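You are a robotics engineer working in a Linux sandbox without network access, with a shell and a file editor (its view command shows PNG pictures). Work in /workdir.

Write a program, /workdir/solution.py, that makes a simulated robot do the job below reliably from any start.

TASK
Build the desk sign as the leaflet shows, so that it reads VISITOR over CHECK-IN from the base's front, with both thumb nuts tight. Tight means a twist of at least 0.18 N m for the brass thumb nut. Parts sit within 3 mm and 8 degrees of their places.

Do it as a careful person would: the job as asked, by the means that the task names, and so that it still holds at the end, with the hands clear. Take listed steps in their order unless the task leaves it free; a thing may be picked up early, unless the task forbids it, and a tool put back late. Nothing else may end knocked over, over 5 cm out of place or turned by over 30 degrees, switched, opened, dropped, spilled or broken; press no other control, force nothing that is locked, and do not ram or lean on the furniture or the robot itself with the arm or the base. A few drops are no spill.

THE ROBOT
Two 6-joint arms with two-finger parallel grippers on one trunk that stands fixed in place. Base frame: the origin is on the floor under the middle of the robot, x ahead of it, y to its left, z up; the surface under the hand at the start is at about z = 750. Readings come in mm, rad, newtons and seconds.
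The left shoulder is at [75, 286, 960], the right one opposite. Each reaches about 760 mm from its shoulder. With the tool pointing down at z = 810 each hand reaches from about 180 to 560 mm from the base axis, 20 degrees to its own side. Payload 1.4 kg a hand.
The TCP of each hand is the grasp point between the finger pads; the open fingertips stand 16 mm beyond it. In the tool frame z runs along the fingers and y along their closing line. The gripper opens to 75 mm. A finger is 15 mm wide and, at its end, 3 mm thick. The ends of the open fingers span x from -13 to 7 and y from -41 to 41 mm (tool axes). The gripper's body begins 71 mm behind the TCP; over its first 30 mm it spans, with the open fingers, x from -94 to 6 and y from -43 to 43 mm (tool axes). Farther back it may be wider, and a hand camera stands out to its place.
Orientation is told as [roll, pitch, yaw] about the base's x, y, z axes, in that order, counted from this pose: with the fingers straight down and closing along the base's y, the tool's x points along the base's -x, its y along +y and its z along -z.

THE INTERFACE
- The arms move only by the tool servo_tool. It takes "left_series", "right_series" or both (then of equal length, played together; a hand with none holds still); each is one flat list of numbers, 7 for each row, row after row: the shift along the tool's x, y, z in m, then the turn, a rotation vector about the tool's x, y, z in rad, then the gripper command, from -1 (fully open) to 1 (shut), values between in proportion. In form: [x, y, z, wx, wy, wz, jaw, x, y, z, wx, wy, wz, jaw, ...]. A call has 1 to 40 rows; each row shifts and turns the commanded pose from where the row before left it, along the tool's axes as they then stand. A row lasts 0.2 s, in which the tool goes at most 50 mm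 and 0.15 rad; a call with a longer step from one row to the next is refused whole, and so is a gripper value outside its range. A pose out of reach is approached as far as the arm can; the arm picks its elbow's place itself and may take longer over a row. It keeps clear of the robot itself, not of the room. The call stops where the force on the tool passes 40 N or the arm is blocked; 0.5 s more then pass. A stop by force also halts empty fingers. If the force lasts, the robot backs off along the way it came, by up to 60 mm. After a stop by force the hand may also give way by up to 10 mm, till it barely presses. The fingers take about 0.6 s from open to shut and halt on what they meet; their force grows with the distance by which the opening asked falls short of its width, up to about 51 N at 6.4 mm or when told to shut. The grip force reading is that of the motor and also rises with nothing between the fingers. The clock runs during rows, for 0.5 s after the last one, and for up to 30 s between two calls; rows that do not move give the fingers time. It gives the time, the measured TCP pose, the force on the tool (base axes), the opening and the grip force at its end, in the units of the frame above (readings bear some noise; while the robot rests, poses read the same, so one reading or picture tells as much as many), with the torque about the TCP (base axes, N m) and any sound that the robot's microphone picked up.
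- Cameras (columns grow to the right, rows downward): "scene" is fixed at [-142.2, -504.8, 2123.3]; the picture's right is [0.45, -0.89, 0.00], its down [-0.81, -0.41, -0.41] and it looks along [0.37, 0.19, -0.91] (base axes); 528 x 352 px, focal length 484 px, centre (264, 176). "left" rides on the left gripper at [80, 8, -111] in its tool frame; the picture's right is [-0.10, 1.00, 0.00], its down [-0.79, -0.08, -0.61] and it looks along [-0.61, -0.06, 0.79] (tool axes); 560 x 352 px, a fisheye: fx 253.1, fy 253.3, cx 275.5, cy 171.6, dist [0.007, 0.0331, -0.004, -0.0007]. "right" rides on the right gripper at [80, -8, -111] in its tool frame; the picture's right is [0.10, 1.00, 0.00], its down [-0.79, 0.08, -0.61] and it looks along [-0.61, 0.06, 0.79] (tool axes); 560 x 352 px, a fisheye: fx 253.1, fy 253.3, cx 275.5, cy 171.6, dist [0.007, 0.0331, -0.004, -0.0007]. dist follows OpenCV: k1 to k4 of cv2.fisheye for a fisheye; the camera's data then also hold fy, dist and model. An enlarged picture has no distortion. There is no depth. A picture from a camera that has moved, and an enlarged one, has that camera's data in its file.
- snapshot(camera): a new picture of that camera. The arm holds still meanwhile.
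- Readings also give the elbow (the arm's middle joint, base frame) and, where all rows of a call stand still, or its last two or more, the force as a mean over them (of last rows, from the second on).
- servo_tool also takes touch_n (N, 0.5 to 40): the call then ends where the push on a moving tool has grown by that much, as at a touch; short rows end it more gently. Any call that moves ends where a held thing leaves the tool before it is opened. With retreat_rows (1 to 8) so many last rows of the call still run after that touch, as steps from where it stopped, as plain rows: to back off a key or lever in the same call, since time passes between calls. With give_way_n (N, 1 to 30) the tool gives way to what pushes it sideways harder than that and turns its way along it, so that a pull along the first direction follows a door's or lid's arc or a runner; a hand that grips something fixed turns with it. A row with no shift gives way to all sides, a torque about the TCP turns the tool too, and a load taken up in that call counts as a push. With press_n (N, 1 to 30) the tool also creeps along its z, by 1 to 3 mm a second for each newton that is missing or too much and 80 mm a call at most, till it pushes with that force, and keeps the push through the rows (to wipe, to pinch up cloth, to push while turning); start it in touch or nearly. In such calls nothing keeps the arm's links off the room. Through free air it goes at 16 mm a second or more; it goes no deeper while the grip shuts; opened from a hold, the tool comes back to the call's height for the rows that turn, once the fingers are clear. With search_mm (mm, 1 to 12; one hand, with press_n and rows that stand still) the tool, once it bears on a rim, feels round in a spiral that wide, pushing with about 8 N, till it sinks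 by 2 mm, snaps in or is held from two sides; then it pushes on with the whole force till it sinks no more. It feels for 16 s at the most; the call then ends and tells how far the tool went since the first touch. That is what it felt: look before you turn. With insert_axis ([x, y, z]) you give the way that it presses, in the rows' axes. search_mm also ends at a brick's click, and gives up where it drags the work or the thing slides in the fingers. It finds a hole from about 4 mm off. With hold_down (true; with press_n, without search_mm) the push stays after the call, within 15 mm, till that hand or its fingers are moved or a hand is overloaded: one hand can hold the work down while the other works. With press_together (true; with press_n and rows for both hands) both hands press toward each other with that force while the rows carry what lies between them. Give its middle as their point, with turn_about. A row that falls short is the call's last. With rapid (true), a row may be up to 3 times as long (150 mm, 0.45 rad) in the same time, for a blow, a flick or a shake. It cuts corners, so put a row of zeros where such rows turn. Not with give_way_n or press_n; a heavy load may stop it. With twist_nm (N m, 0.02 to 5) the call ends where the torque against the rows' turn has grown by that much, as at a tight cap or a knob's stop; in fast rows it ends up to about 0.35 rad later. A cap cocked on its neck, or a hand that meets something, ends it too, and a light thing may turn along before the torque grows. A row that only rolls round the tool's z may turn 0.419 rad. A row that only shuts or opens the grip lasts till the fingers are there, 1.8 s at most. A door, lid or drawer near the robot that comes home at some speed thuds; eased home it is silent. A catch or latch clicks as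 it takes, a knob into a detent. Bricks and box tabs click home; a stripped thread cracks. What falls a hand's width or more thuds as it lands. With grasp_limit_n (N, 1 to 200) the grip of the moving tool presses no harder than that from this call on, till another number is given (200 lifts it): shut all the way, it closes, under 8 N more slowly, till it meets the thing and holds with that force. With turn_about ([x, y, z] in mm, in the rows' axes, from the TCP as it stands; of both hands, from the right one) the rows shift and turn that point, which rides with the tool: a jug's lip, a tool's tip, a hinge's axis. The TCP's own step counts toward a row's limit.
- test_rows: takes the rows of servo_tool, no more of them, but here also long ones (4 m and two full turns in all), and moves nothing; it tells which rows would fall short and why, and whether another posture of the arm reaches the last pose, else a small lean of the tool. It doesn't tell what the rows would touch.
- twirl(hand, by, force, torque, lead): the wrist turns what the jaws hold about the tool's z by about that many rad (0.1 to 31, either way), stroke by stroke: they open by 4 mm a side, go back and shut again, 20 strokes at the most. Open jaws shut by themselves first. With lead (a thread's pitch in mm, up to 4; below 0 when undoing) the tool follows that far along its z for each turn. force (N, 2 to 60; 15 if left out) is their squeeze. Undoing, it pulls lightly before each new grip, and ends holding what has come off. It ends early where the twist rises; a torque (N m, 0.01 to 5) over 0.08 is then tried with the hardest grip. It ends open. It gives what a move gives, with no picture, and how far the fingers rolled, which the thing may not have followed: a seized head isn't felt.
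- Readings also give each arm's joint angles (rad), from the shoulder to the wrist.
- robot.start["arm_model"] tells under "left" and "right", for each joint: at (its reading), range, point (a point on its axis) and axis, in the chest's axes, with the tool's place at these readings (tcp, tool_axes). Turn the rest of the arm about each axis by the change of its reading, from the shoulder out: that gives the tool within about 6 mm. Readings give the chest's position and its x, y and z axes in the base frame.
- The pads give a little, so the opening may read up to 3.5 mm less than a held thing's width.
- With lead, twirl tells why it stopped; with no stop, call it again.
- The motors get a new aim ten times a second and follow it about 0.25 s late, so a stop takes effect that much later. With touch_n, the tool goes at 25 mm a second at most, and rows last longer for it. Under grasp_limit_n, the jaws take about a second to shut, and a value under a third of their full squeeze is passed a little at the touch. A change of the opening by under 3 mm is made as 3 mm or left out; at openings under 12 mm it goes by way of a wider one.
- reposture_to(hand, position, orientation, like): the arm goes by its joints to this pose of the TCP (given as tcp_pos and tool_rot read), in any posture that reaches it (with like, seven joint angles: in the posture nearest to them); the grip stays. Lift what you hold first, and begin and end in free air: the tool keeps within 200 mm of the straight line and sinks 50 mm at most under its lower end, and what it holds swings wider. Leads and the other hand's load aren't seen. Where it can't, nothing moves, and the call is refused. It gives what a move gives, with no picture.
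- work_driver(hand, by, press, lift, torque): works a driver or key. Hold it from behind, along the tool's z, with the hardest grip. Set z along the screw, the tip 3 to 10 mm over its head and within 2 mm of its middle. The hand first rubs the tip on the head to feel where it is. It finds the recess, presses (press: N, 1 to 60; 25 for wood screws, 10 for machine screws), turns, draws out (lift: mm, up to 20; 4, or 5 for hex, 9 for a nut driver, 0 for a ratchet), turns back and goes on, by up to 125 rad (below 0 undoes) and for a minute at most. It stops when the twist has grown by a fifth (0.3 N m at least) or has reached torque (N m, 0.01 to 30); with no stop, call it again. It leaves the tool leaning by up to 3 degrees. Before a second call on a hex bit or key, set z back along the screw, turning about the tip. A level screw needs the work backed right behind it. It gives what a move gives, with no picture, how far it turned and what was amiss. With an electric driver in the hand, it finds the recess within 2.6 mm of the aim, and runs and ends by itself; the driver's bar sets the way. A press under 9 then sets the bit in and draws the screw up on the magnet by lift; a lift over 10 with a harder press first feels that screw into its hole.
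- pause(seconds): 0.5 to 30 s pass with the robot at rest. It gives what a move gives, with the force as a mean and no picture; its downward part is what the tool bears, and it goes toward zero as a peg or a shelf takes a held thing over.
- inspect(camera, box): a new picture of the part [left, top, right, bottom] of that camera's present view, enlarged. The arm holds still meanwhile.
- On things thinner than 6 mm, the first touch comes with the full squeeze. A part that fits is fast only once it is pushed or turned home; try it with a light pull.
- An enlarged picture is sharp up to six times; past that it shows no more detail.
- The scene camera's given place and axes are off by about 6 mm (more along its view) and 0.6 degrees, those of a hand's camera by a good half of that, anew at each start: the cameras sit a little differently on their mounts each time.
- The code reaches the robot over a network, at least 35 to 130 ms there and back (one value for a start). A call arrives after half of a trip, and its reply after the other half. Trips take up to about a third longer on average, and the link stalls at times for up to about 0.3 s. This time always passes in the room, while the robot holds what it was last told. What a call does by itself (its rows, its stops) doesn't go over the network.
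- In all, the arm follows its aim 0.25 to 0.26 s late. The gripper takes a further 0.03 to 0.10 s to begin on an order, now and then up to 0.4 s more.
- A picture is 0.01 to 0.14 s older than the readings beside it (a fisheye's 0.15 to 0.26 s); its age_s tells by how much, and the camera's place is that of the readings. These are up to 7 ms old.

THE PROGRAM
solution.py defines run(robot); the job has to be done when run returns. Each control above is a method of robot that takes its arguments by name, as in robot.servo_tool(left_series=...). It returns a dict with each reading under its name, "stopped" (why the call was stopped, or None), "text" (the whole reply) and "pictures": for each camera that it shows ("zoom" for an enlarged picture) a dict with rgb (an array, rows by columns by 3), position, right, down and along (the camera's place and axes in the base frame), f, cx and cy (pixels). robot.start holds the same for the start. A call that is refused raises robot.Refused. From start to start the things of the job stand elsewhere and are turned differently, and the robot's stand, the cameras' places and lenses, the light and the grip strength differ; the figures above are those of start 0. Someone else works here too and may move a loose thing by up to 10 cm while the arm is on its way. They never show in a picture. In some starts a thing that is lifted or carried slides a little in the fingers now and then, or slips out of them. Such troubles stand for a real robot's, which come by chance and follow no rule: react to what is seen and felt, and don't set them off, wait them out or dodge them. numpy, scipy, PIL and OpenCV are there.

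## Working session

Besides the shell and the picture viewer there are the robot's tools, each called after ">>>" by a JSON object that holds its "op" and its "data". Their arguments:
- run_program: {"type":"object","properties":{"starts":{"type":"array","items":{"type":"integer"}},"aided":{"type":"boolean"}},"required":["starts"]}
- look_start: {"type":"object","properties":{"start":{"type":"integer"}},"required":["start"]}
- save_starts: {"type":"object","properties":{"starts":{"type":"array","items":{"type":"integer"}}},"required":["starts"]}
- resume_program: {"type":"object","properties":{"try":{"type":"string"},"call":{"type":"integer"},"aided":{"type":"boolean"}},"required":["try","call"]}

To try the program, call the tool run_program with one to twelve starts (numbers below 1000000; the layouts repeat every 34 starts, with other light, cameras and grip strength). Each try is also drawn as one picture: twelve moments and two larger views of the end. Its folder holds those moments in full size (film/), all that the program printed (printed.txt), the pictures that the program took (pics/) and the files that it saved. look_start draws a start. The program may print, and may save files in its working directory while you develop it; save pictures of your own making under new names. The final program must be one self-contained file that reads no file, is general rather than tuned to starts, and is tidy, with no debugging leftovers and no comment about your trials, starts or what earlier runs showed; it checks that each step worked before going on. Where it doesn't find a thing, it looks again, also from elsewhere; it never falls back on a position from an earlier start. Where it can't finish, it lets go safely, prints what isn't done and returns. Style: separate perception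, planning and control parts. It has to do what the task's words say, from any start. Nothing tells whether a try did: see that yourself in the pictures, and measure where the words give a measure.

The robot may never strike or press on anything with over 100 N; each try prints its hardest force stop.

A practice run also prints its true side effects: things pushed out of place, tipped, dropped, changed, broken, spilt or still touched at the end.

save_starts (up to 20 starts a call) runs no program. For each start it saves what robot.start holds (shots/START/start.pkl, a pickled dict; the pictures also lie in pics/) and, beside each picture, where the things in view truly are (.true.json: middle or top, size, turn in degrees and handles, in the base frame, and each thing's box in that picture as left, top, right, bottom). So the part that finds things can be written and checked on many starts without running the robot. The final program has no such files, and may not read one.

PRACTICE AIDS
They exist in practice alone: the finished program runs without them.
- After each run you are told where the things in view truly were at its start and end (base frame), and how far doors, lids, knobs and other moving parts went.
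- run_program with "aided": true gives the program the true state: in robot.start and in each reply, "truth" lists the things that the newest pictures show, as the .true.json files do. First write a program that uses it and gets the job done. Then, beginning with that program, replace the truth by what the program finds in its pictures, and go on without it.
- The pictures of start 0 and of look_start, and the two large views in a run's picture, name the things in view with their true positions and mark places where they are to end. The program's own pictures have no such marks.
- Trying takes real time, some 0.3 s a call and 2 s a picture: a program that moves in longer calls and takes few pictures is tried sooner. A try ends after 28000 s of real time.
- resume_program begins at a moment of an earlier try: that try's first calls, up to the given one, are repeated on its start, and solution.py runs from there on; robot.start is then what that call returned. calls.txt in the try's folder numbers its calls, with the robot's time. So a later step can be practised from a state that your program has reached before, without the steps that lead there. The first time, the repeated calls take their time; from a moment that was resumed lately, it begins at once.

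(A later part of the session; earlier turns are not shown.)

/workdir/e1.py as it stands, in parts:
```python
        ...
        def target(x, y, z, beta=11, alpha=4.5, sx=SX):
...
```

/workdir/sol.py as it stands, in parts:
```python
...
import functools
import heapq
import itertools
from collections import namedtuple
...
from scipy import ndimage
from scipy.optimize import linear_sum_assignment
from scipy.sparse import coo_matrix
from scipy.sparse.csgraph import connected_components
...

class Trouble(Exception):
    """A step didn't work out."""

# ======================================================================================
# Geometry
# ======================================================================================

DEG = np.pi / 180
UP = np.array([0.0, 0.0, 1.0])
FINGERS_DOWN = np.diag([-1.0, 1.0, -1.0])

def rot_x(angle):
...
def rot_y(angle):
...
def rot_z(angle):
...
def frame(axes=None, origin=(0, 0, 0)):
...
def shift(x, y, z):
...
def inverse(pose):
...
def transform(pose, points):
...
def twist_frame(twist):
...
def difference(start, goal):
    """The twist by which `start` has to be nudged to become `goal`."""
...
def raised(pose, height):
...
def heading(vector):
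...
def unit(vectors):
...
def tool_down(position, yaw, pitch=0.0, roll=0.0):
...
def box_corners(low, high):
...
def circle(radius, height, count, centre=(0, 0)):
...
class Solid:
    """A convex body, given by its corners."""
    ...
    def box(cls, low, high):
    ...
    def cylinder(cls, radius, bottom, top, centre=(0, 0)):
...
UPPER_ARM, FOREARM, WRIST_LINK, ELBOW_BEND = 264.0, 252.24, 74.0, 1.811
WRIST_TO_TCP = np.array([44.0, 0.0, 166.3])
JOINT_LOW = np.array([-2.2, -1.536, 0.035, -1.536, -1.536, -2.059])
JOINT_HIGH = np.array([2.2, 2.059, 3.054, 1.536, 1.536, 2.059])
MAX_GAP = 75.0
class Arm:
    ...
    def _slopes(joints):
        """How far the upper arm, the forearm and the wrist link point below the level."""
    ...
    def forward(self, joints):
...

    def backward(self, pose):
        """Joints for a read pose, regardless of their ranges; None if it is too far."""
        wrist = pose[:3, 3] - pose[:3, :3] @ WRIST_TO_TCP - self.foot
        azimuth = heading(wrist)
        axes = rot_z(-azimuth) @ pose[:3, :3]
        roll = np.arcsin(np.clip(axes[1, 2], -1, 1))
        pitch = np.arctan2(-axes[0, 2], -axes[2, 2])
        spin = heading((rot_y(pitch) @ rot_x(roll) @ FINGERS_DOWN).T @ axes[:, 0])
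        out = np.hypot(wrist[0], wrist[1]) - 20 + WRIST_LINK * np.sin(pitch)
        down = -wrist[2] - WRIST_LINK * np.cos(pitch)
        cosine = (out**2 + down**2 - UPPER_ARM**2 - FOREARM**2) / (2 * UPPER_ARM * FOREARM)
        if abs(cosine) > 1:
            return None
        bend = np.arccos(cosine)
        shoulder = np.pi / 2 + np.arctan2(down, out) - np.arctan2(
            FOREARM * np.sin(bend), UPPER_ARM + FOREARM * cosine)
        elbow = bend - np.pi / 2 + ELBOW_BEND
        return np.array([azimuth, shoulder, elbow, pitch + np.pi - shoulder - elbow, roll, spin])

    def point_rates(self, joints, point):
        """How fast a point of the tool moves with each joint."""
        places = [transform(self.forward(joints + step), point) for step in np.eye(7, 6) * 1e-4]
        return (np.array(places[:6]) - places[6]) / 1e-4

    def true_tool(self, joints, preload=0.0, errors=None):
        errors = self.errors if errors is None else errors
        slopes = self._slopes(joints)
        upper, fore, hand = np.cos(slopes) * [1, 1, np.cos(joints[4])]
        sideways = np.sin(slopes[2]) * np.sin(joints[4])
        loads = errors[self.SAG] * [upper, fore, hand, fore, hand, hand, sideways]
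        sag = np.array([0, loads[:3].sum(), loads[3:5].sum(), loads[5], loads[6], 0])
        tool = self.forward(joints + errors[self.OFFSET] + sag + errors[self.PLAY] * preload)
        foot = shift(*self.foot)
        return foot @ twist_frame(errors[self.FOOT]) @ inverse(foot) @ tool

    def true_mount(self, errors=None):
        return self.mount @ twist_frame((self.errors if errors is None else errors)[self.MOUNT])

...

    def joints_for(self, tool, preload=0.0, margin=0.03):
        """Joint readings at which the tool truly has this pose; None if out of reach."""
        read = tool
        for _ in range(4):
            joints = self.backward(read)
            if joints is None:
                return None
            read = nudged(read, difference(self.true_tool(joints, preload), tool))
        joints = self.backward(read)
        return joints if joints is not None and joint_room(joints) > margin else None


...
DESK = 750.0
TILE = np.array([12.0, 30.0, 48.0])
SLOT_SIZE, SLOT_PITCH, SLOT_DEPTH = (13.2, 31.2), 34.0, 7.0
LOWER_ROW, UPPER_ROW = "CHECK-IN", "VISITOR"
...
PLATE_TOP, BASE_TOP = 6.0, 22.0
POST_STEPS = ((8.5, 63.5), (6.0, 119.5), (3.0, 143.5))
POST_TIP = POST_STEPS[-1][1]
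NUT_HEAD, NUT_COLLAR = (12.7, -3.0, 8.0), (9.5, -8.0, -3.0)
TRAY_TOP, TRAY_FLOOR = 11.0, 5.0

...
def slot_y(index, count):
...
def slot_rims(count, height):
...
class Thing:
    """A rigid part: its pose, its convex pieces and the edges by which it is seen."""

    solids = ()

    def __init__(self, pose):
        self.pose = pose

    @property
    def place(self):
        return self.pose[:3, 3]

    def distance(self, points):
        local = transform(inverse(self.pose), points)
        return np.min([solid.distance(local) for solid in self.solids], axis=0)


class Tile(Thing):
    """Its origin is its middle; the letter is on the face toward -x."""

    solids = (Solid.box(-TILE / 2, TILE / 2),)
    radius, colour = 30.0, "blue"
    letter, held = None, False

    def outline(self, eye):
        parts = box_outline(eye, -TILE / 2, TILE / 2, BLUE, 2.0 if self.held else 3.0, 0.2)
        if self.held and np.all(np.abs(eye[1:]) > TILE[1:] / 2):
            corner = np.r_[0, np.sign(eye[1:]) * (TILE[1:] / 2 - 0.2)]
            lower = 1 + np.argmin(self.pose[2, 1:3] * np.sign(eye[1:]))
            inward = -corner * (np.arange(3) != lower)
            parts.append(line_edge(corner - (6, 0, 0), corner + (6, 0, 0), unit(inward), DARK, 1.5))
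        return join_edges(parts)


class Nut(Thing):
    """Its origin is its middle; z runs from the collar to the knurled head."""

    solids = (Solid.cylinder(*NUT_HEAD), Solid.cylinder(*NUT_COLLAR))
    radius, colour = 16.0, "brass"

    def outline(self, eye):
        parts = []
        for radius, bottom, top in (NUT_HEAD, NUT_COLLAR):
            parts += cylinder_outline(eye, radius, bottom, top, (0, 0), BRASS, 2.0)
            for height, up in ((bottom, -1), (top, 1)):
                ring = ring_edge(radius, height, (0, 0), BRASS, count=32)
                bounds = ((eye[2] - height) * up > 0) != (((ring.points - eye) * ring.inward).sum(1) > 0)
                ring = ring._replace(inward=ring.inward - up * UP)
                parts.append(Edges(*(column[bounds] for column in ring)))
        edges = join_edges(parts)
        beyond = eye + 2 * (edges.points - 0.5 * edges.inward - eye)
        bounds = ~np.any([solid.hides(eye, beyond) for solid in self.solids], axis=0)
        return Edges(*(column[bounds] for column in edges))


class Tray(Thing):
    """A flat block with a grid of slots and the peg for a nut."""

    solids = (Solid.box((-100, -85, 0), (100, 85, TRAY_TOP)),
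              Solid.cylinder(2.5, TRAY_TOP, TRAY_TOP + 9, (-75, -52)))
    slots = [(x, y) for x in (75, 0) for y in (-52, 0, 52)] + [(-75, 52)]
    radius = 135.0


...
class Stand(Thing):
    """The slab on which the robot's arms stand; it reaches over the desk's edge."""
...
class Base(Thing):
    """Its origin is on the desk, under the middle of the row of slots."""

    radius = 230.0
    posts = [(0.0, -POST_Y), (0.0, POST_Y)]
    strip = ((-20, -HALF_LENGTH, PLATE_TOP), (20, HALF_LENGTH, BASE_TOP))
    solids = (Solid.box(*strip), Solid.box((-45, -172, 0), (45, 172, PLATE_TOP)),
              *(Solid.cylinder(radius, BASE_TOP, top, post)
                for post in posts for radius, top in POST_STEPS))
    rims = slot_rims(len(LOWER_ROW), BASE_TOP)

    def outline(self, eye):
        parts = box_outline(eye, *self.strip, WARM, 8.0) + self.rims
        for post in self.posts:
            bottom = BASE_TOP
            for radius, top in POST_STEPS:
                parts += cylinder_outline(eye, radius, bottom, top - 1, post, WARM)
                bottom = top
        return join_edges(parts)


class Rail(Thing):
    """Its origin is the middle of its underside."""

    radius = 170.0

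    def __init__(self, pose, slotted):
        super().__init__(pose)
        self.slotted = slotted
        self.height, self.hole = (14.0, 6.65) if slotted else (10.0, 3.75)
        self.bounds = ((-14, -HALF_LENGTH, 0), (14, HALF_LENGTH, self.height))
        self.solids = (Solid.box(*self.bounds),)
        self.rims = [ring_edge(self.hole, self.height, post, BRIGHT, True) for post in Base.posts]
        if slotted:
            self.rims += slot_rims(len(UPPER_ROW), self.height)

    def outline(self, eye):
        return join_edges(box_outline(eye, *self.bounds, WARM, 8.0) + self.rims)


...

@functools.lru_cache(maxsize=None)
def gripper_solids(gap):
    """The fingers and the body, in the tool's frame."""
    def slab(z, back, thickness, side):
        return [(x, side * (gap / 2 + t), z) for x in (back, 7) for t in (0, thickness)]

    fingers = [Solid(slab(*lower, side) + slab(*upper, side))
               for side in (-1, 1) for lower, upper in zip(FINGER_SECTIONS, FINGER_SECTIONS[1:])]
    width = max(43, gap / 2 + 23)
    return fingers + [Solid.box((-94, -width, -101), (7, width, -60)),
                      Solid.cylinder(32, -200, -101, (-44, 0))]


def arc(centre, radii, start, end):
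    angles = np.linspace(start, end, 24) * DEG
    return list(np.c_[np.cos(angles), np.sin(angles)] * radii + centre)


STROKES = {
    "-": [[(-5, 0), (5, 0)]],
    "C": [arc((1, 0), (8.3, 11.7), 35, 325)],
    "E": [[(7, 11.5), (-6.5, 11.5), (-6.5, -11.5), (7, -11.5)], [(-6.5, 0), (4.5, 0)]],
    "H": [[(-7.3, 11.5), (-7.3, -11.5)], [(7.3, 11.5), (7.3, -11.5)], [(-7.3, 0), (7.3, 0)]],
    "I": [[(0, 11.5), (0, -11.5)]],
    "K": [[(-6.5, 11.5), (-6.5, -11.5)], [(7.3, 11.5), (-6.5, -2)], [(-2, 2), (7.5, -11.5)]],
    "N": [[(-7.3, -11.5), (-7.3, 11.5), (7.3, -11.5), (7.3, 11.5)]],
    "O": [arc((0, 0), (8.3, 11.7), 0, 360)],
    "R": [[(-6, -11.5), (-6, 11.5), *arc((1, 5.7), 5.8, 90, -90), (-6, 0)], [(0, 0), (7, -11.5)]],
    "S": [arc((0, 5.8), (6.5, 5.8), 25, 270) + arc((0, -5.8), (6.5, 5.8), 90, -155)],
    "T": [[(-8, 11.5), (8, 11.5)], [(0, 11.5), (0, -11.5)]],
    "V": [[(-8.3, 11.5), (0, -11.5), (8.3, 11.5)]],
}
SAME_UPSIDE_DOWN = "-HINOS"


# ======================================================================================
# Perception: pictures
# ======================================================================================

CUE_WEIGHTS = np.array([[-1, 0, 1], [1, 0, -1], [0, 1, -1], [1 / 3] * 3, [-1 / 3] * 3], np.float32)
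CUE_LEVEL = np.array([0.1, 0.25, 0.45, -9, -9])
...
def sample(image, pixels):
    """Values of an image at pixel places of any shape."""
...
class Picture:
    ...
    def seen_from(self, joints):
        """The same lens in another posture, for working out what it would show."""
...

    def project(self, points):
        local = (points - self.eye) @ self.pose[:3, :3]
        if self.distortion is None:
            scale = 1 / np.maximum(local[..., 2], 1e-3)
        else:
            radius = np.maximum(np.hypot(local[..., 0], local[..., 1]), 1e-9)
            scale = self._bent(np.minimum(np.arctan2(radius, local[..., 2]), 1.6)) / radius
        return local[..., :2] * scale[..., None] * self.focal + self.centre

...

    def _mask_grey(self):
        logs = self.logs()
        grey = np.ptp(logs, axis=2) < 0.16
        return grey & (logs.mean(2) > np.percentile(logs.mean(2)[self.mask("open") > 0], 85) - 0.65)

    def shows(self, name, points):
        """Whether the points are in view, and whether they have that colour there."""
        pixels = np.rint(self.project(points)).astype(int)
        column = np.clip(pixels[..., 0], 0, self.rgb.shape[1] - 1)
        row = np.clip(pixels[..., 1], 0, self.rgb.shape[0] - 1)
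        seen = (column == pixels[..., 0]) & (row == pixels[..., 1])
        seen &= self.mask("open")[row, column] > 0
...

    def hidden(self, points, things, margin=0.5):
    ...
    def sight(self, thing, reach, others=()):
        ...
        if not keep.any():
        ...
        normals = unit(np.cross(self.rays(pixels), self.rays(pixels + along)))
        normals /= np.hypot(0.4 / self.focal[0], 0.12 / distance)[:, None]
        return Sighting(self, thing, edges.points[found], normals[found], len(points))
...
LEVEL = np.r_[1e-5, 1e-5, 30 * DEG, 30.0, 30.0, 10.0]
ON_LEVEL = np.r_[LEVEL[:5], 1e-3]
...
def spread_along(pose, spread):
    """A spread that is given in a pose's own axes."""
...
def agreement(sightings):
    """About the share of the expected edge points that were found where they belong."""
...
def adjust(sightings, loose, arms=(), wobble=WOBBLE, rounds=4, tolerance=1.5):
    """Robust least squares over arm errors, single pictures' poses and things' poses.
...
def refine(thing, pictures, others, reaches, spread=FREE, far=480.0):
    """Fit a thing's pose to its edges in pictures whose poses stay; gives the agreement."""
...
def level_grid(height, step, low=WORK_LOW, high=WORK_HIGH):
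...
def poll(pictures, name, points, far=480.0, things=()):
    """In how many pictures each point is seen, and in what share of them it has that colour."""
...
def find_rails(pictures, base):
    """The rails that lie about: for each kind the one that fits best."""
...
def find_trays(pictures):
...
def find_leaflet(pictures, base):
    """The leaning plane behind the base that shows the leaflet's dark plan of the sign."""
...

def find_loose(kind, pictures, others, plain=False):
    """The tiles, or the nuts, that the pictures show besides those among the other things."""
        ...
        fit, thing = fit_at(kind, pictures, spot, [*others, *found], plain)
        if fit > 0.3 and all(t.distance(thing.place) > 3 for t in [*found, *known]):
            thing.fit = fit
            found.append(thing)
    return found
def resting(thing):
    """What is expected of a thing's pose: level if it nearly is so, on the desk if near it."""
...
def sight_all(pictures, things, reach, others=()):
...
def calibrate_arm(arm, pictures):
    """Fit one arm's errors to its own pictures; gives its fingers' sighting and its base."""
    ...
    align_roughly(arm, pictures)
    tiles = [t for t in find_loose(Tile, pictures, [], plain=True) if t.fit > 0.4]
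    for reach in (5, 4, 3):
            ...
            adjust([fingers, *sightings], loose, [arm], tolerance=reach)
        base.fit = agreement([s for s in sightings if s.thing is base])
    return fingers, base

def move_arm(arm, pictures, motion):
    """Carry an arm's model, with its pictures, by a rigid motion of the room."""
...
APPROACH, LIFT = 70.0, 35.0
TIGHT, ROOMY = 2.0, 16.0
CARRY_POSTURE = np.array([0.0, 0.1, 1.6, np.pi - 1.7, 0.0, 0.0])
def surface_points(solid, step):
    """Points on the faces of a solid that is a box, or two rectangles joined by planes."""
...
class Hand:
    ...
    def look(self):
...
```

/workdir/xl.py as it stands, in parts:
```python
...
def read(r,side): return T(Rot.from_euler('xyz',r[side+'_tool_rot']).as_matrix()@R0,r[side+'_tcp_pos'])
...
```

View /tmp/m.png

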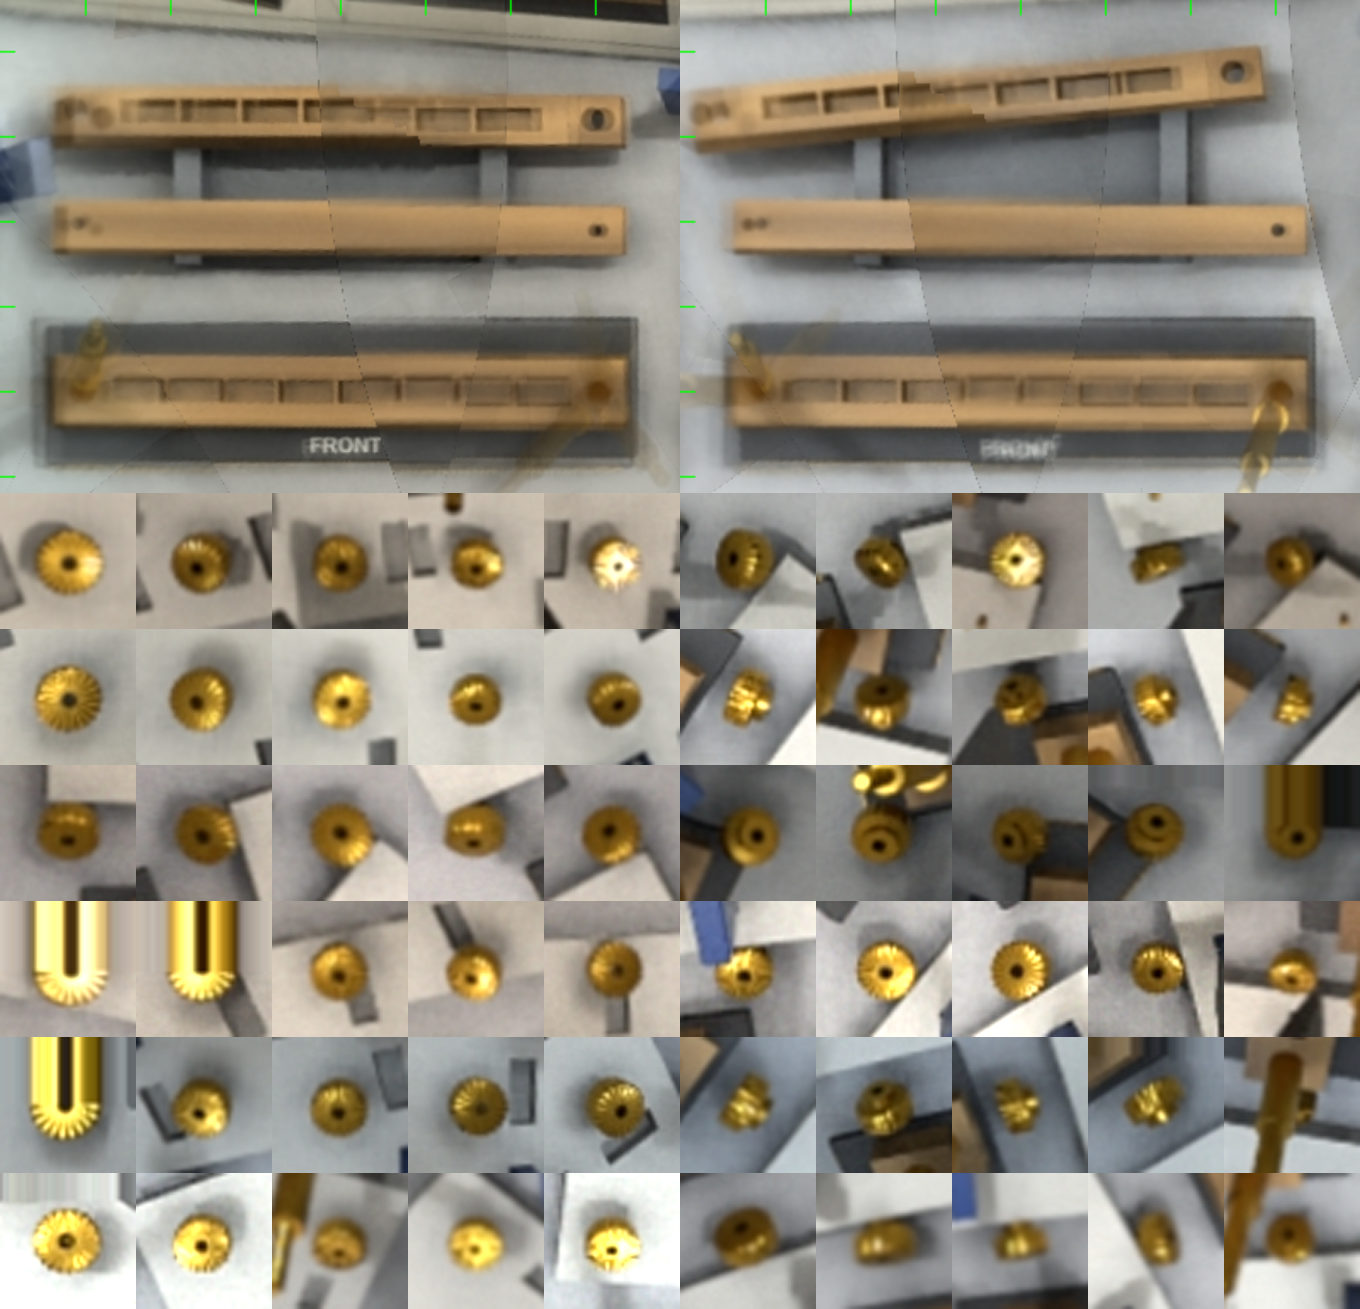

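```bash
cd /workdir; cp -r src src_old1; python - <<'E'
import re
def sub(path, old, new, count=1):
    s=open(path).read(); assert old in s, (path, old); open(path,'w').write(s.replace(old,new,count))
sub('src/00_head.py','''


class Trouble(Exception):
    """A step didn't work out."""
''','''

class Trouble(Exception):
    """A step didn't work out; `thing` is no longer where it was thought to be."""

    def __init__(self, message, thing=None):
        super().__init__(message)
        self.thing = thing

''')
sub('src/00_head.py','import heapq\n','')
sub('src/00_head.py','from scipy.optimize import linear_sum_assignment\n','')
s=open('src/20_arm.py').read()
a=s.index('    def backward'); b=s.index('    def point_rates')
s=s[:a]+'''    def backward(self, poses):
        """Joints for read poses, regardless of their ranges; NaN where they are too far."""
        axes = poses[..., :3, :3]
        x, y, z = np.moveaxis(poses[..., :3, 3] - axes @ WRIST_TO_TCP - self.foot, -1, 0)
        azimuth = np.arctan2(y, x)
        cos, sin = np.cos(azimuth)[..., None], np.sin(azimuth)[..., None]
        ahead = cos * axes[..., 0, :] + sin * axes[..., 1, :]
        aside = cos * axes[..., 1, :] - sin * axes[..., 0, :]
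        pitch = np.arctan2(-ahead[..., 2], -axes[..., 2, 2])
        roll, spin = np.arcsin(np.clip(aside[..., 2], -1, 1)), np.arctan2(aside[..., 0], aside[..., 1])
        out, down = np.hypot(x, y) - 20 + WRIST_LINK * np.sin(pitch), -z - WRIST_LINK * np.cos(pitch)
        cosine = (out**2 + down**2 - UPPER_ARM**2 - FOREARM**2) / (2 * UPPER_ARM * FOREARM)
        bend = np.arccos(np.where(np.abs(cosine) > 1, np.nan, cosine))
        shoulder = np.pi / 2 + np.arctan2(down, out) - np.arctan2(
            FOREARM * np.sin(bend), UPPER_ARM + FOREARM * cosine)
        elbow = bend - np.pi / 2 + ELBOW_BEND
        return np.stack([azimuth, shoulder, elbow, pitch + np.pi - shoulder - elbow, roll, spin], -1)

'''+s[b:]
a=s.index('    def joints_for')
s=s[:a]+'''    def rough_read(self, tools):
        """About the poses that are read when the tool truly has these poses."""
        joints = np.array([0.0, 0.6, 1.4, np.pi - 2.0, 0.0, 0.0])
        foot = shift(*self.foot)
        return foot @ inverse(twist_frame(self.errors[self.FOOT])) @ inverse(foot) @ tools

    def joints_for(self, tool, preload=0.0, margin=0.03):
        """Joint readings at which the tool truly has this pose; None if out of reach."""
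        foot = shift(*self.foot)
        wanted = foot @ inverse(twist_frame(self.errors[self.FOOT])) @ inverse(foot) @ tool
        joints = bent = self.backward(wanted)
        if np.isnan(bent).any():
            return None
        for _ in range(3):
            joints = bent - self._bending(joints, preload, self.errors)
        return joints if joint_room(joints) > margin else None


def joint_room(joints):
    """How far the joints are from the nearest end of range, or from a stretched elbow."""
    stretch = joints[..., 2] - (ELBOW_BEND - np.pi / 2) - 0.12
    return np.minimum(np.minimum(joints - JOINT_LOW, JOINT_HIGH - joints).min(-1), stretch)
'''
a=s.index('    def rough_read'); b=s.index('    def joints_for')
s=s[:a]+'''    def rough_joints(self, tools):
        """About the joint readings at which the tool truly has these poses."""
        return self.backward(inverse(self._footing(self.errors)) @ tools) - self.errors[self.OFFSET]

'''+s[b:]
s=s.replace('''        foot = shift(*self.foot)
        wanted = foot @ inverse(twist_frame(self.errors[self.FOOT])) @ inverse(foot) @ tool
        joints = bent = self.backward(wanted)
''','''        joints = bent = self.backward(inverse(self._footing(self.errors)) @ tool)
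''')
a=s.index('    def true_tool'); b=s.index('    def true_mount')
s=s[:a]+'''    def _bending(self, joints, preload, errors):
        """How far the joints truly lie beyond their readings."""
        slopes = self._slopes(joints)
        upper, fore, hand = np.cos(slopes) * [1, 1, np.cos(joints[4])]
        sideways = np.sin(slopes[2]) * np.sin(joints[4])
        loads = errors[self.SAG] * [upper, fore, hand, fore, hand, hand, sideways]
        sag = np.array([0, loads[:3].sum(), loads[3:5].sum(), loads[5], loads[6], 0])
        return errors[self.OFFSET] + sag + errors[self.PLAY] * preload

    def _footing(self, errors):
        return shift(*self.foot) @ twist_frame(errors[self.FOOT]) @ shift(*-self.foot)

    def true_tool(self, joints, preload=0.0, errors=None):
        errors = self.errors if errors is None else errors
        return self._footing(errors) @ self.forward(joints + self._bending(joints, preload, errors))

'''+s[b:]
open('src/20_arm.py','w').write(s)

# shapes
p='src/30_shapes.py'
sub(p,'''    solids = ()

    def __init__(self, pose):
        self.pose = pose
''','''    solids = ()
    roughness = 0.12

    def __init__(self, pose):
        self.pose = pose

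    @property
    def bulk(self):
        """The pieces that a hand keeps clear of."""
        return self.solids

    @property
    def corners(self):
        return transform(self.pose, np.concatenate([solid.corners for solid in self.solids]))
''')
sub(p,'''    radius, colour = 30.0, "blue"
    letter, held = None, False
''','''    radius, colour, name = 30.0, "blue", "a tile"
    core = box_corners((-2, -9, -17), (2, 9, 17))
    letter, held = None, False

    @property
    def aliases(self):
        """Turns that leave it looking the same, as far as is known."""
        same = self.letter is None or self.letter in SAME_UPSIDE_DOWN
        return [np.eye(4), *[frame(rot_x(np.pi))] * same]
''')
sub(p,'''    radius, colour = 16.0, "brass"
''','''    radius, colour, name, roughness = 16.0, "brass", "a thumb nut", 0.4
    core = circle(8, 3, 8)
    aliases = [frame(rot_z(angle * DEG)) for angle in range(0, 360, 15)]
''')
sub(p,'''              Solid.cylinder(2.5, TRAY_TOP, TRAY_TOP + 9, (-75, -52)))
    slots = [(x, y) for x in (75, 0) for y in (-52, 0, 52)] + [(-75, 52)]
    radius = 135.0
''','''              *(Solid.cylinder(2.5, TRAY_TOP, TRAY_TOP + 9, (-75, y)) for y in (-52, 0)))
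    slots = [(x, y) for x in (75, 0) for y in (-52, 0, 52)] + [(-75, 52)]
    radius = 135.0


class Cradle(Thing):
    """A plate with two bars, across which the rails lie side by side."""

    solids = (Solid.box((-52, -98, 0), (52, 98, 4)),
              *(Solid.box((-52, y - 8, 0), (52, y + 8, CRADLE_TOP)) for y in (-90, 90)))
    radius = 115.0
''')
sub(p,'TRAY_TOP, TRAY_FLOOR = 11.0, 5.0','TRAY_TOP, TRAY_FLOOR, CRADLE_TOP = 11.0, 5.0, 14.0')
sub(p,'''    rims = slot_rims(len(LOWER_ROW), BASE_TOP)
''','''    bulk = (*solids, *(Solid.cylinder(6, BASE_TOP, POST_TIP, post) for post in posts))
    row, height = LOWER_ROW, BASE_TOP
    rims = slot_rims(len(row), height)
''')
sub(p,'''    radius = 170.0

    def __init__(self, pose, slotted):
        super().__init__(pose)
        self.slotted = slotted
''','''    radius, colour, row = 170.0, "wood", UPPER_ROW
    core = np.c_[np.tile((-9, 9), 12), np.linspace(-160, 160, 24), np.full(24, 9)]
    aliases = [np.eye(4), frame(rot_z(np.pi))]

    def __init__(self, pose, slotted):
        super().__init__(pose)
        self.slotted, self.name = slotted, "the slotted rail" if slotted else "the top rail"
        self.seat = POST_STEPS[0 if slotted else 1][1]
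''')
sub(p,'slot_rims(len(UPPER_ROW), self.height)','slot_rims(len(self.row), self.height)')

p='src/40_picture.py'
sub(p,'0.12 / distance','thing.roughness / distance')
sub(p,'''    def project(self, points):
        local = (points - self.eye) @ self.pose[:3, :3]
        if''','''    def project(self, points):
        return self.pixels((points - self.eye) @ self.pose[:3, :3])

    def pixels(self, local):
        """Where points show that are given in the camera's axes."""
        if''')
sub(p,'''        pixels = np.rint(self.project(points)).astype(int)
        column''','''        return self.shows_at(name, self.project(points))

    def shows_at(self, name, pixels):
        pixels = np.rint(pixels).astype(int)
        column''')
s=open(p).read(); a=s.index('    def _mask_grey'); b=s.index('    def shows(')
open(p,'w').write(s[:a]+s[b:])

p='src/50_find.py'
s=open(p).read()
s=s.replace('''def find_loose(kind, pictures, others, plain=False):''','''def find_loose(kind, pictures, others, plain=False, least=0.3):''')
s=s.replace('''        if fit > 0.3 and all(t.distance(thing.place) > 3 for t in [*found, *known]):
            thing.fit = fit
''','''        if fit > least and all(t.distance(thing.place) > 3 for t in [*found, *known]):
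''')
s=s.replace('tiles = [t for t in find_loose(Tile, pictures, [], plain=True) if t.fit > 0.4]','tiles = find_loose(Tile, pictures, [], plain=True, least=0.4)')
s=s.replace('''        base.fit = agreement([s for s in sightings if s.thing is base])
''','''        if agreement([s for s in sightings if s.thing is base]) < 0.3:
            base = None
''')
open(p,'w').write(s)
E
cat > src/55_letters.py <<'E'


# ======================================================================================
# Perception: the letters
# ======================================================================================

FACE_STEP, GLYPH_HALF, GLYPH_PLAY = 0.5, np.array([12.0, 16.5]), 2.5
HALF_TURNS = frame(rot_x(np.pi)), frame(rot_z(np.pi))


def face_points(half):
    """A grid on a tile's letter face: rows downward, columns to the reader's right."""
    right, down = np.meshgrid(*(np.arange(-h, h + 0.1, FACE_STEP) for h in half))
    return np.stack([np.full_like(right, -TILE[0] / 2 - 0.7), -right, -down], -1)


@functools.lru_cache(maxsize=None)
def glyph(letter):
    spots = -face_points(GLYPH_HALF)[..., 1:] * [1, -1]
    lines = [np.linspace(a, b, 40) for stroke in STROKES[letter] for a, b in zip(stroke, stroke[1:])]
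    distance = cKDTree(np.concatenate(lines)).query(spots)[0]
    return (1 / (1 + np.exp((distance - 2.2) / 0.4))).astype(np.float32)


def face_view(picture, pose, others):
    """A tile's letter face as it would look from straight ahead, and the pixels per mm in the
    worse direction; None if it can't be seen."""
    points = transform(pose, face_points(GLYPH_HALF + GLYPH_PLAY))
    probes, way = points[10:-9:8, 10:-9:8], picture.eye - pose[:3, 3]
    facing = -unit(way) @ pose[:3, 0]
    if facing < 0.2 or not np.all(picture.shows("open", probes)[0] & ~picture.hidden(probes, others)):
        return None, 0.0
    red = sample(picture.rgb[..., 0], picture.project(points))
    return red, facing * picture.focal[0] / np.linalg.norm(way)


def marking(view):
    """How much the brightest marks on a face stand out."""
    low, high = np.percentile(view[12:-12, 12:-12] + 6, (30, 96))
    return np.log(high / low)


def guess_face(tile, pictures, others):
    """Turn a tile's frame so that the face that more likely bears the letter is toward -x."""
    def evidence(pose):
        views = [face_view(picture, pose, others) for picture in pictures]
        view, detail = max(views, key=lambda view: view[1])
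        return detail * (min(marking(view), 0.7) - 0.35) if detail else 0.0

    tile.pose = max((tile.pose, tile.pose @ HALF_TURNS[1]), key=evidence)


def read_face(tile, picture, others):
    """The letter on a tile's -x face and whether it is upside down there; "" for a blank
    face, None if it can't be told."""
    seen = Tile(tile.pose)
    refine(seen, [picture], others, (4, 2), np.r_[[1 * DEG] * 3, 2.0, 2.0, 1.0])
    view, detail = face_view(picture, seen.pose, others)
    if detail < 0.8:
        return None, False
    if marking(view) < 0.25:
        return "", False
    scores = sorted((cv2.matchTemplate(np.rot90(view, 2 * turned).copy(), glyph(letter),
                                       cv2.TM_CCOEFF_NORMED).max(), letter, turned)
                    for letter in STROKES for turned in range(1 + (letter not in SAME_UPSIDE_DOWN)))
    (second, _, _), (best, letter, turned) = scores[-2:]
    return (letter if best > 0.7 and best > second + 0.04 else None), bool(turned)
E
cat > src/60_scene.py <<'E'


# ======================================================================================
# Perception: the scene
# ======================================================================================

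PART_COUNTS = {Tile: len(LOWER_ROW + UPPER_ROW), Nut: 2, Rail: 2}
ON_SPOT = np.r_[1e-5, 1e-5, 1 * DEG, 3.0, 3.0, 1.0]


class Scene:
    """What is on the desk: the base, other things that stay, loose parts and built-in parts."""

    def __init__(self, surveys):
        """Fit the arms and all things to the pictures of both arms, the leading arm's first."""
        fingers, bases = zip(*(calibrate_arm(arm, pictures) for arm, pictures in surveys.items()))
        if None in bases:
            raise Trouble("the base is not seen")
        self.base, self.loose, self.built = bases[0], [], []
        for (arm, pictures), base in zip(surveys.items(), bases):
            move_arm(arm, pictures, self.base.pose @ inverse(base.pose))
        pictures = sum(surveys.values(), [])
        self.trays = find_trays(pictures)
        self.fixtures = [*self.trays, *filter(None, [find_leaflet(pictures, self.base)])]
        self.loose += find_rails(pictures, self.base)
        self.loose += find_loose(Tile, pictures, self.things())
        fitted = [self.base, *self.loose]
        for reach in (3, 2):
            sightings = sight_all(pictures, fitted, reach, self.fixtures)
            adjust([*fingers, *sightings], {thing: resting(thing) for thing in fitted}, list(surveys))
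        self.loose += find_loose(Nut, pictures, self.things())
        for tile in self.all_loose(Tile):
            guess_face(tile, pictures, self.things(tile))
        stand = Stand(np.eye(4))
        refine(stand, pictures, [], (20, 10, 5, 3), ON_LEVEL, 1500)
        self.extent = ConvexHull(np.concatenate(
            [thing.corners for thing in [self.base, *self.trays, *self.loose]])[:, :2]).equations
        self.fixtures += [stand, *map(self._cradle_under, self.all_loose(Rail))]

    def _cradle_under(self, rail):
        yaw = np.arctan(np.tan(heading(rail.pose[:3, 0])))
        return Cradle(frame(rot_z(yaw), (*rail.place[:2], DESK)) @ shift(-31 if rail.slotted else 31, 0, 0))

    def things(self, *without):
        return [t for t in [self.base, *self.fixtures, *self.loose, *self.built] if t not in without]

    def all_loose(self, kind):
        return [thing for thing in self.loose if isinstance(thing, kind)]

    def lacks(self, kind):
        return sum(isinstance(thing, kind) for thing in self.things()) < PART_COUNTS[kind]

    def forget(self, thing):
        self.loose = [t for t in self.loose if t is not thing]
        self.built = [t for t in self.built if t is not thing]

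    def build_in(self, thing, pose):
        self.forget(thing)
        self.built.append(thing)
        thing.pose = pose

    def gone(self, pictures, views):
        """The loose things whose colour is missing where they should be."""
        def is_gone(thing):
            core = transform(thing.pose, thing.core)
            count, share = poll(pictures, thing.colour, core, 400.0, self.things(thing))
            return count.mean() >= 0.8 * views and share[count > 0].mean() < 0.55

        return [thing for thing in self.loose if is_gone(thing)]

    def update(self, pictures):
        """Forget what is gone, and find what is lacking."""
        for thing in self.gone(pictures, 2):
            self.forget(thing)
        if self.lacks(Rail):
            known = [thing.slotted for thing in self.things() if isinstance(thing, Rail)]
            self.loose += [rail for rail in find_rails(pictures, self.base) if rail.slotted not in known]
        for tile in find_loose(Tile, pictures, self.things()):
            guess_face(tile, pictures, self.things())
            self.loose.append(tile)
        if self.lacks(Nut):
            self.loose += find_loose(Nut, pictures, self.things())

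    def confirm(self, thing, picture):
        """Correct a loose thing's place by a close picture; it must be about where it was."""
        before = thing.pose
        spread = np.r_[LEVEL[:5], 0.5] * (1, 1, 0.2, 0.3, 0.3, 1)
        fit = refine(thing, [picture], self.things(), (7, 4, 2), spread)
        turn, move = np.linalg.norm(difference(before, thing.pose).reshape(2, 3), axis=1)
        if fit < 0.5 or turn > 12 * DEG or move > 10:
            raise Trouble(f"{thing.name} is not where it was", thing)

    def as_seen(self, thing, picture, *without):
        """A copy of a fixed thing, placed as it lies for the camera that took this picture."""
        seen = copy.copy(thing)
        if refine(seen, [picture], self.things(thing, *without), (4, 2, 1), ON_SPOT) < 0.3:
            raise Trouble("the sign is not seen where it should be")
        return seen


def find_in_hand(thing, grip, picture):
    """Where a held thing is in the tool's frame; it may have slid along the pads."""
    def fit_from(slide, reaches, scale):
        thing.pose = picture.tool @ twist_frame(slide) @ grip
        spread = np.r_[0.5 * DEG, scale * DEG, 0.5 * DEG, scale, 0.5, scale]
        fit = refine(thing, [picture], [], reaches, spread_along(picture.tool, spread))
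        return fit, thing.pose

    best = fit_from(np.zeros(6), (3, 2, 1), 1.0)
    if best[0] < 0.7:
        slides = [np.array([0, turn * DEG, 0, x, 0, z])
                  for turn in (0, -15, 15) for x, z in ((0, 0), (-6, 0), (6, 0), (0, -6), (0, 6), (0, 12))]
        other = max((fit_from(slide, (6, 3, 2, 1), 3.0) for slide in slides), key=lambda found: found[0])
        best = other if other[0] > best[0] + 0.1 else best
    fit, thing.pose = best
    if fit < 0.35:
        raise Trouble(f"{thing.name} is not seen in the hand")
    return inverse(picture.tool) @ thing.pose
E
python - <<'E'
s=open('/workdir/src/70_plan.py').read()
a=s.index('@functools.lru_cache'); 
head=s[:a]
open('/workdir/src/70_plan.py','w').write(head+'''@functools.lru_cache(maxsize=None)
def gripper_points(gap):
    """Points on the fingers, the body, the wrist and the camera, in the tool's frame."""
    *fingers, body, wrist = gripper_solids(gap)
    camera = [Solid.box((7, -25, -150), (55, 25, -101)), Solid.box((55, -30, -150), (110, 30, -96))]
    rings = [circle(32, z, 12, (-44, 0)) for z in range(-200, -101, 25)]
    return np.concatenate([*(surface_points(finger, 7.0) for finger in fingers),
                           *(surface_points(piece, 9.0) for piece in [body, *camera]), *rings])


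def load_points(thing, grip):
    """Points on a held thing, in the tool's frame."""
    points = [s.corners if len(s.corners) > 8 else surface_points(s, 8.0) for s in thing.solids]
    return transform(grip, np.concatenate(points))


class Obstacles:
    """The desk and the convex pieces of some things, for quick questions of distance."""

    def __init__(self, things):
        pieces = [(thing.pose, solid) for thing in things for solid in thing.bulk]
        corners = [transform(pose, solid.corners) for pose, solid in pieces]
        self.low, self.high = np.array([(c.min(0), c.max(0)) for c in corners]).transpose(1, 0, 2)
        self.planes = [solid.planes @ inverse(pose) for pose, solid in pieces]

    def clearance(self, points, limit=40.0):
        """The least distance from the points to anything, up to a limit."""
        low, high = points.min(0), points.max(0)
        room = min(limit, low[2] - DESK)
        gaps = np.maximum(self.low - high, low - self.high).max(1)
        for k in np.flatnonzero(gaps < max(room, 0)):
            reach = max(room, 0)
            near = points[points[:, 2] < self.high[k, 2] + reach]
            near = near[np.all((near > self.low[k] - reach) & (near < self.high[k] + reach), 1)]
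            if len(near):
                room = min(room, (near @ self.planes[k][:, :3].T + self.planes[k][:, 3]).max(1).min())
        return room

    def allow_links(self, arm, joints):
        skeleton = arm.skeleton(joints)
        return self.clearance(np.r_[np.linspace(skeleton[1], skeleton[2], 6), skeleton[3:]], 51.0) > 50

    def allow(self, arm, joints, points, needed):
        """Whether a posture keeps the tool's points that far from all, and the links clear."""
        return (self.clearance(transform(arm.true_tool(joints), points), needed + 1) > needed
                and self.allow_links(arm, joints))

    def allow_leg(self, arm, start, end, points, needed):
        """The same for the straight way between two postures."""
        count = int(np.abs((end - start) * [500, 500, 450, 300, 250, 200]).max() / 12) + 2
        way = np.linspace(start, end, count)[np.argsort(np.arange(count) * 0.618 % 1)]
        return all(self.allow(arm, joints, points, needed) for joints in way)


def backed(tool, distance):
    return tool @ shift(0, 0, -distance)


def escapes(arm, joints, points, obstacles):
    """Ways up from a posture into roomy space, as (cost, postures)."""
    tool = arm.true_tool(joints)
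    needed = min(obstacles.clearance(transform(tool, points)) - 1.5, ROOMY)
    inward = -unit(np.r_[(tool[:3, 3] - arm.foot)[:2], 0])
    ways = [(0.0, [joints])] if needed == ROOMY else []
    for lean in (0.0, 0.7, -0.4):
        last = joints
        for height in (20, 45, 75, 110, 150, 190):
            step = arm.joints_for(shift(*(height * (UP + lean * inward))) @ tool)
            if step is None or not obstacles.allow_leg(arm, last, step, points, needed):
                break
            if obstacles.allow(arm, step, points, ROOMY):
                ways.append((height * (1 + abs(lean)), [joints, step]))
            last = step
    for cost, way in list(ways):
        high = CARRY_POSTURE.copy()
        high[[0, 5]] = way[-1][[0, 5]]
        ways.append((cost + 400, [*way, high]))
    return ways


def plan_route(arm, start, goal, points, obstacles):
    """The lowest clear route between two postures, as a list of postures; None if none."""
    pairs = itertools.product(*(escapes(arm, end, points, obstacles) for end in (start, goal)))
    known = {}
    for (_, up), (_, down) in sorted(pairs, key=lambda pair: pair[0][0] + pair[1][0]):
        legs = [*(way[-2:] for way in (up, down) if way[-1][1] == CARRY_POSTURE[1]), (up[-1], down[-1])]
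        for leg in legs:
            key = np.array(leg).tobytes()
            if key not in known:
                known[key] = obstacles.allow_leg(arm, *leg, points, ROOMY)
            if not known[key]:
                break
        else:
            return [*up[1:], *down[::-1]]
    return None


# ======================================================================================
# Planning: where to look from
# ======================================================================================

SURVEY = {
    "left": [(440, 220, 975, 95, 0, -10), (270, 160, 985, 75, 0, 0), (380, 40, 975, 40, 0, -12),
             (290, 30, 985, -15, 0, -10), (260, 130, 960, -80, 0, 0), (450, 130, 960, -90, -15, 10),
             (460, 330, 975, -95, 10, 0), (260, 400, 975, -85, 0, 0), (240, 330, 985, -20, 0, 0)],
    "right": [(290, -230, 985, 0, 0, 0), (250, -60, 975, 30, -8, 0), (400, -120, 975, -60, 0, 15),
              (430, -330, 965, -105, 0, 0), (260, -380, 985, -100, 10, 0), (400, -500, 965, -115, 0, 10),
              (220, -560, 975, -50, -5, 0), (260, -660, 975, 35, 0, 0), (470, -540, 975, 65, 5, -12),
              (250, -440, 960, 75, -10, 0), (430, -300, 950, 95, 0, 0), (330, -140, 945, 100, -20, 0),
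              (250, -230, 985, 115, 10, -15)]}
PARKED = {"left": (200, 520, 985, 55), "right": (200, -520, 985, -55)}

Target = namedtuple("Target", "thing points normal facing used apart")


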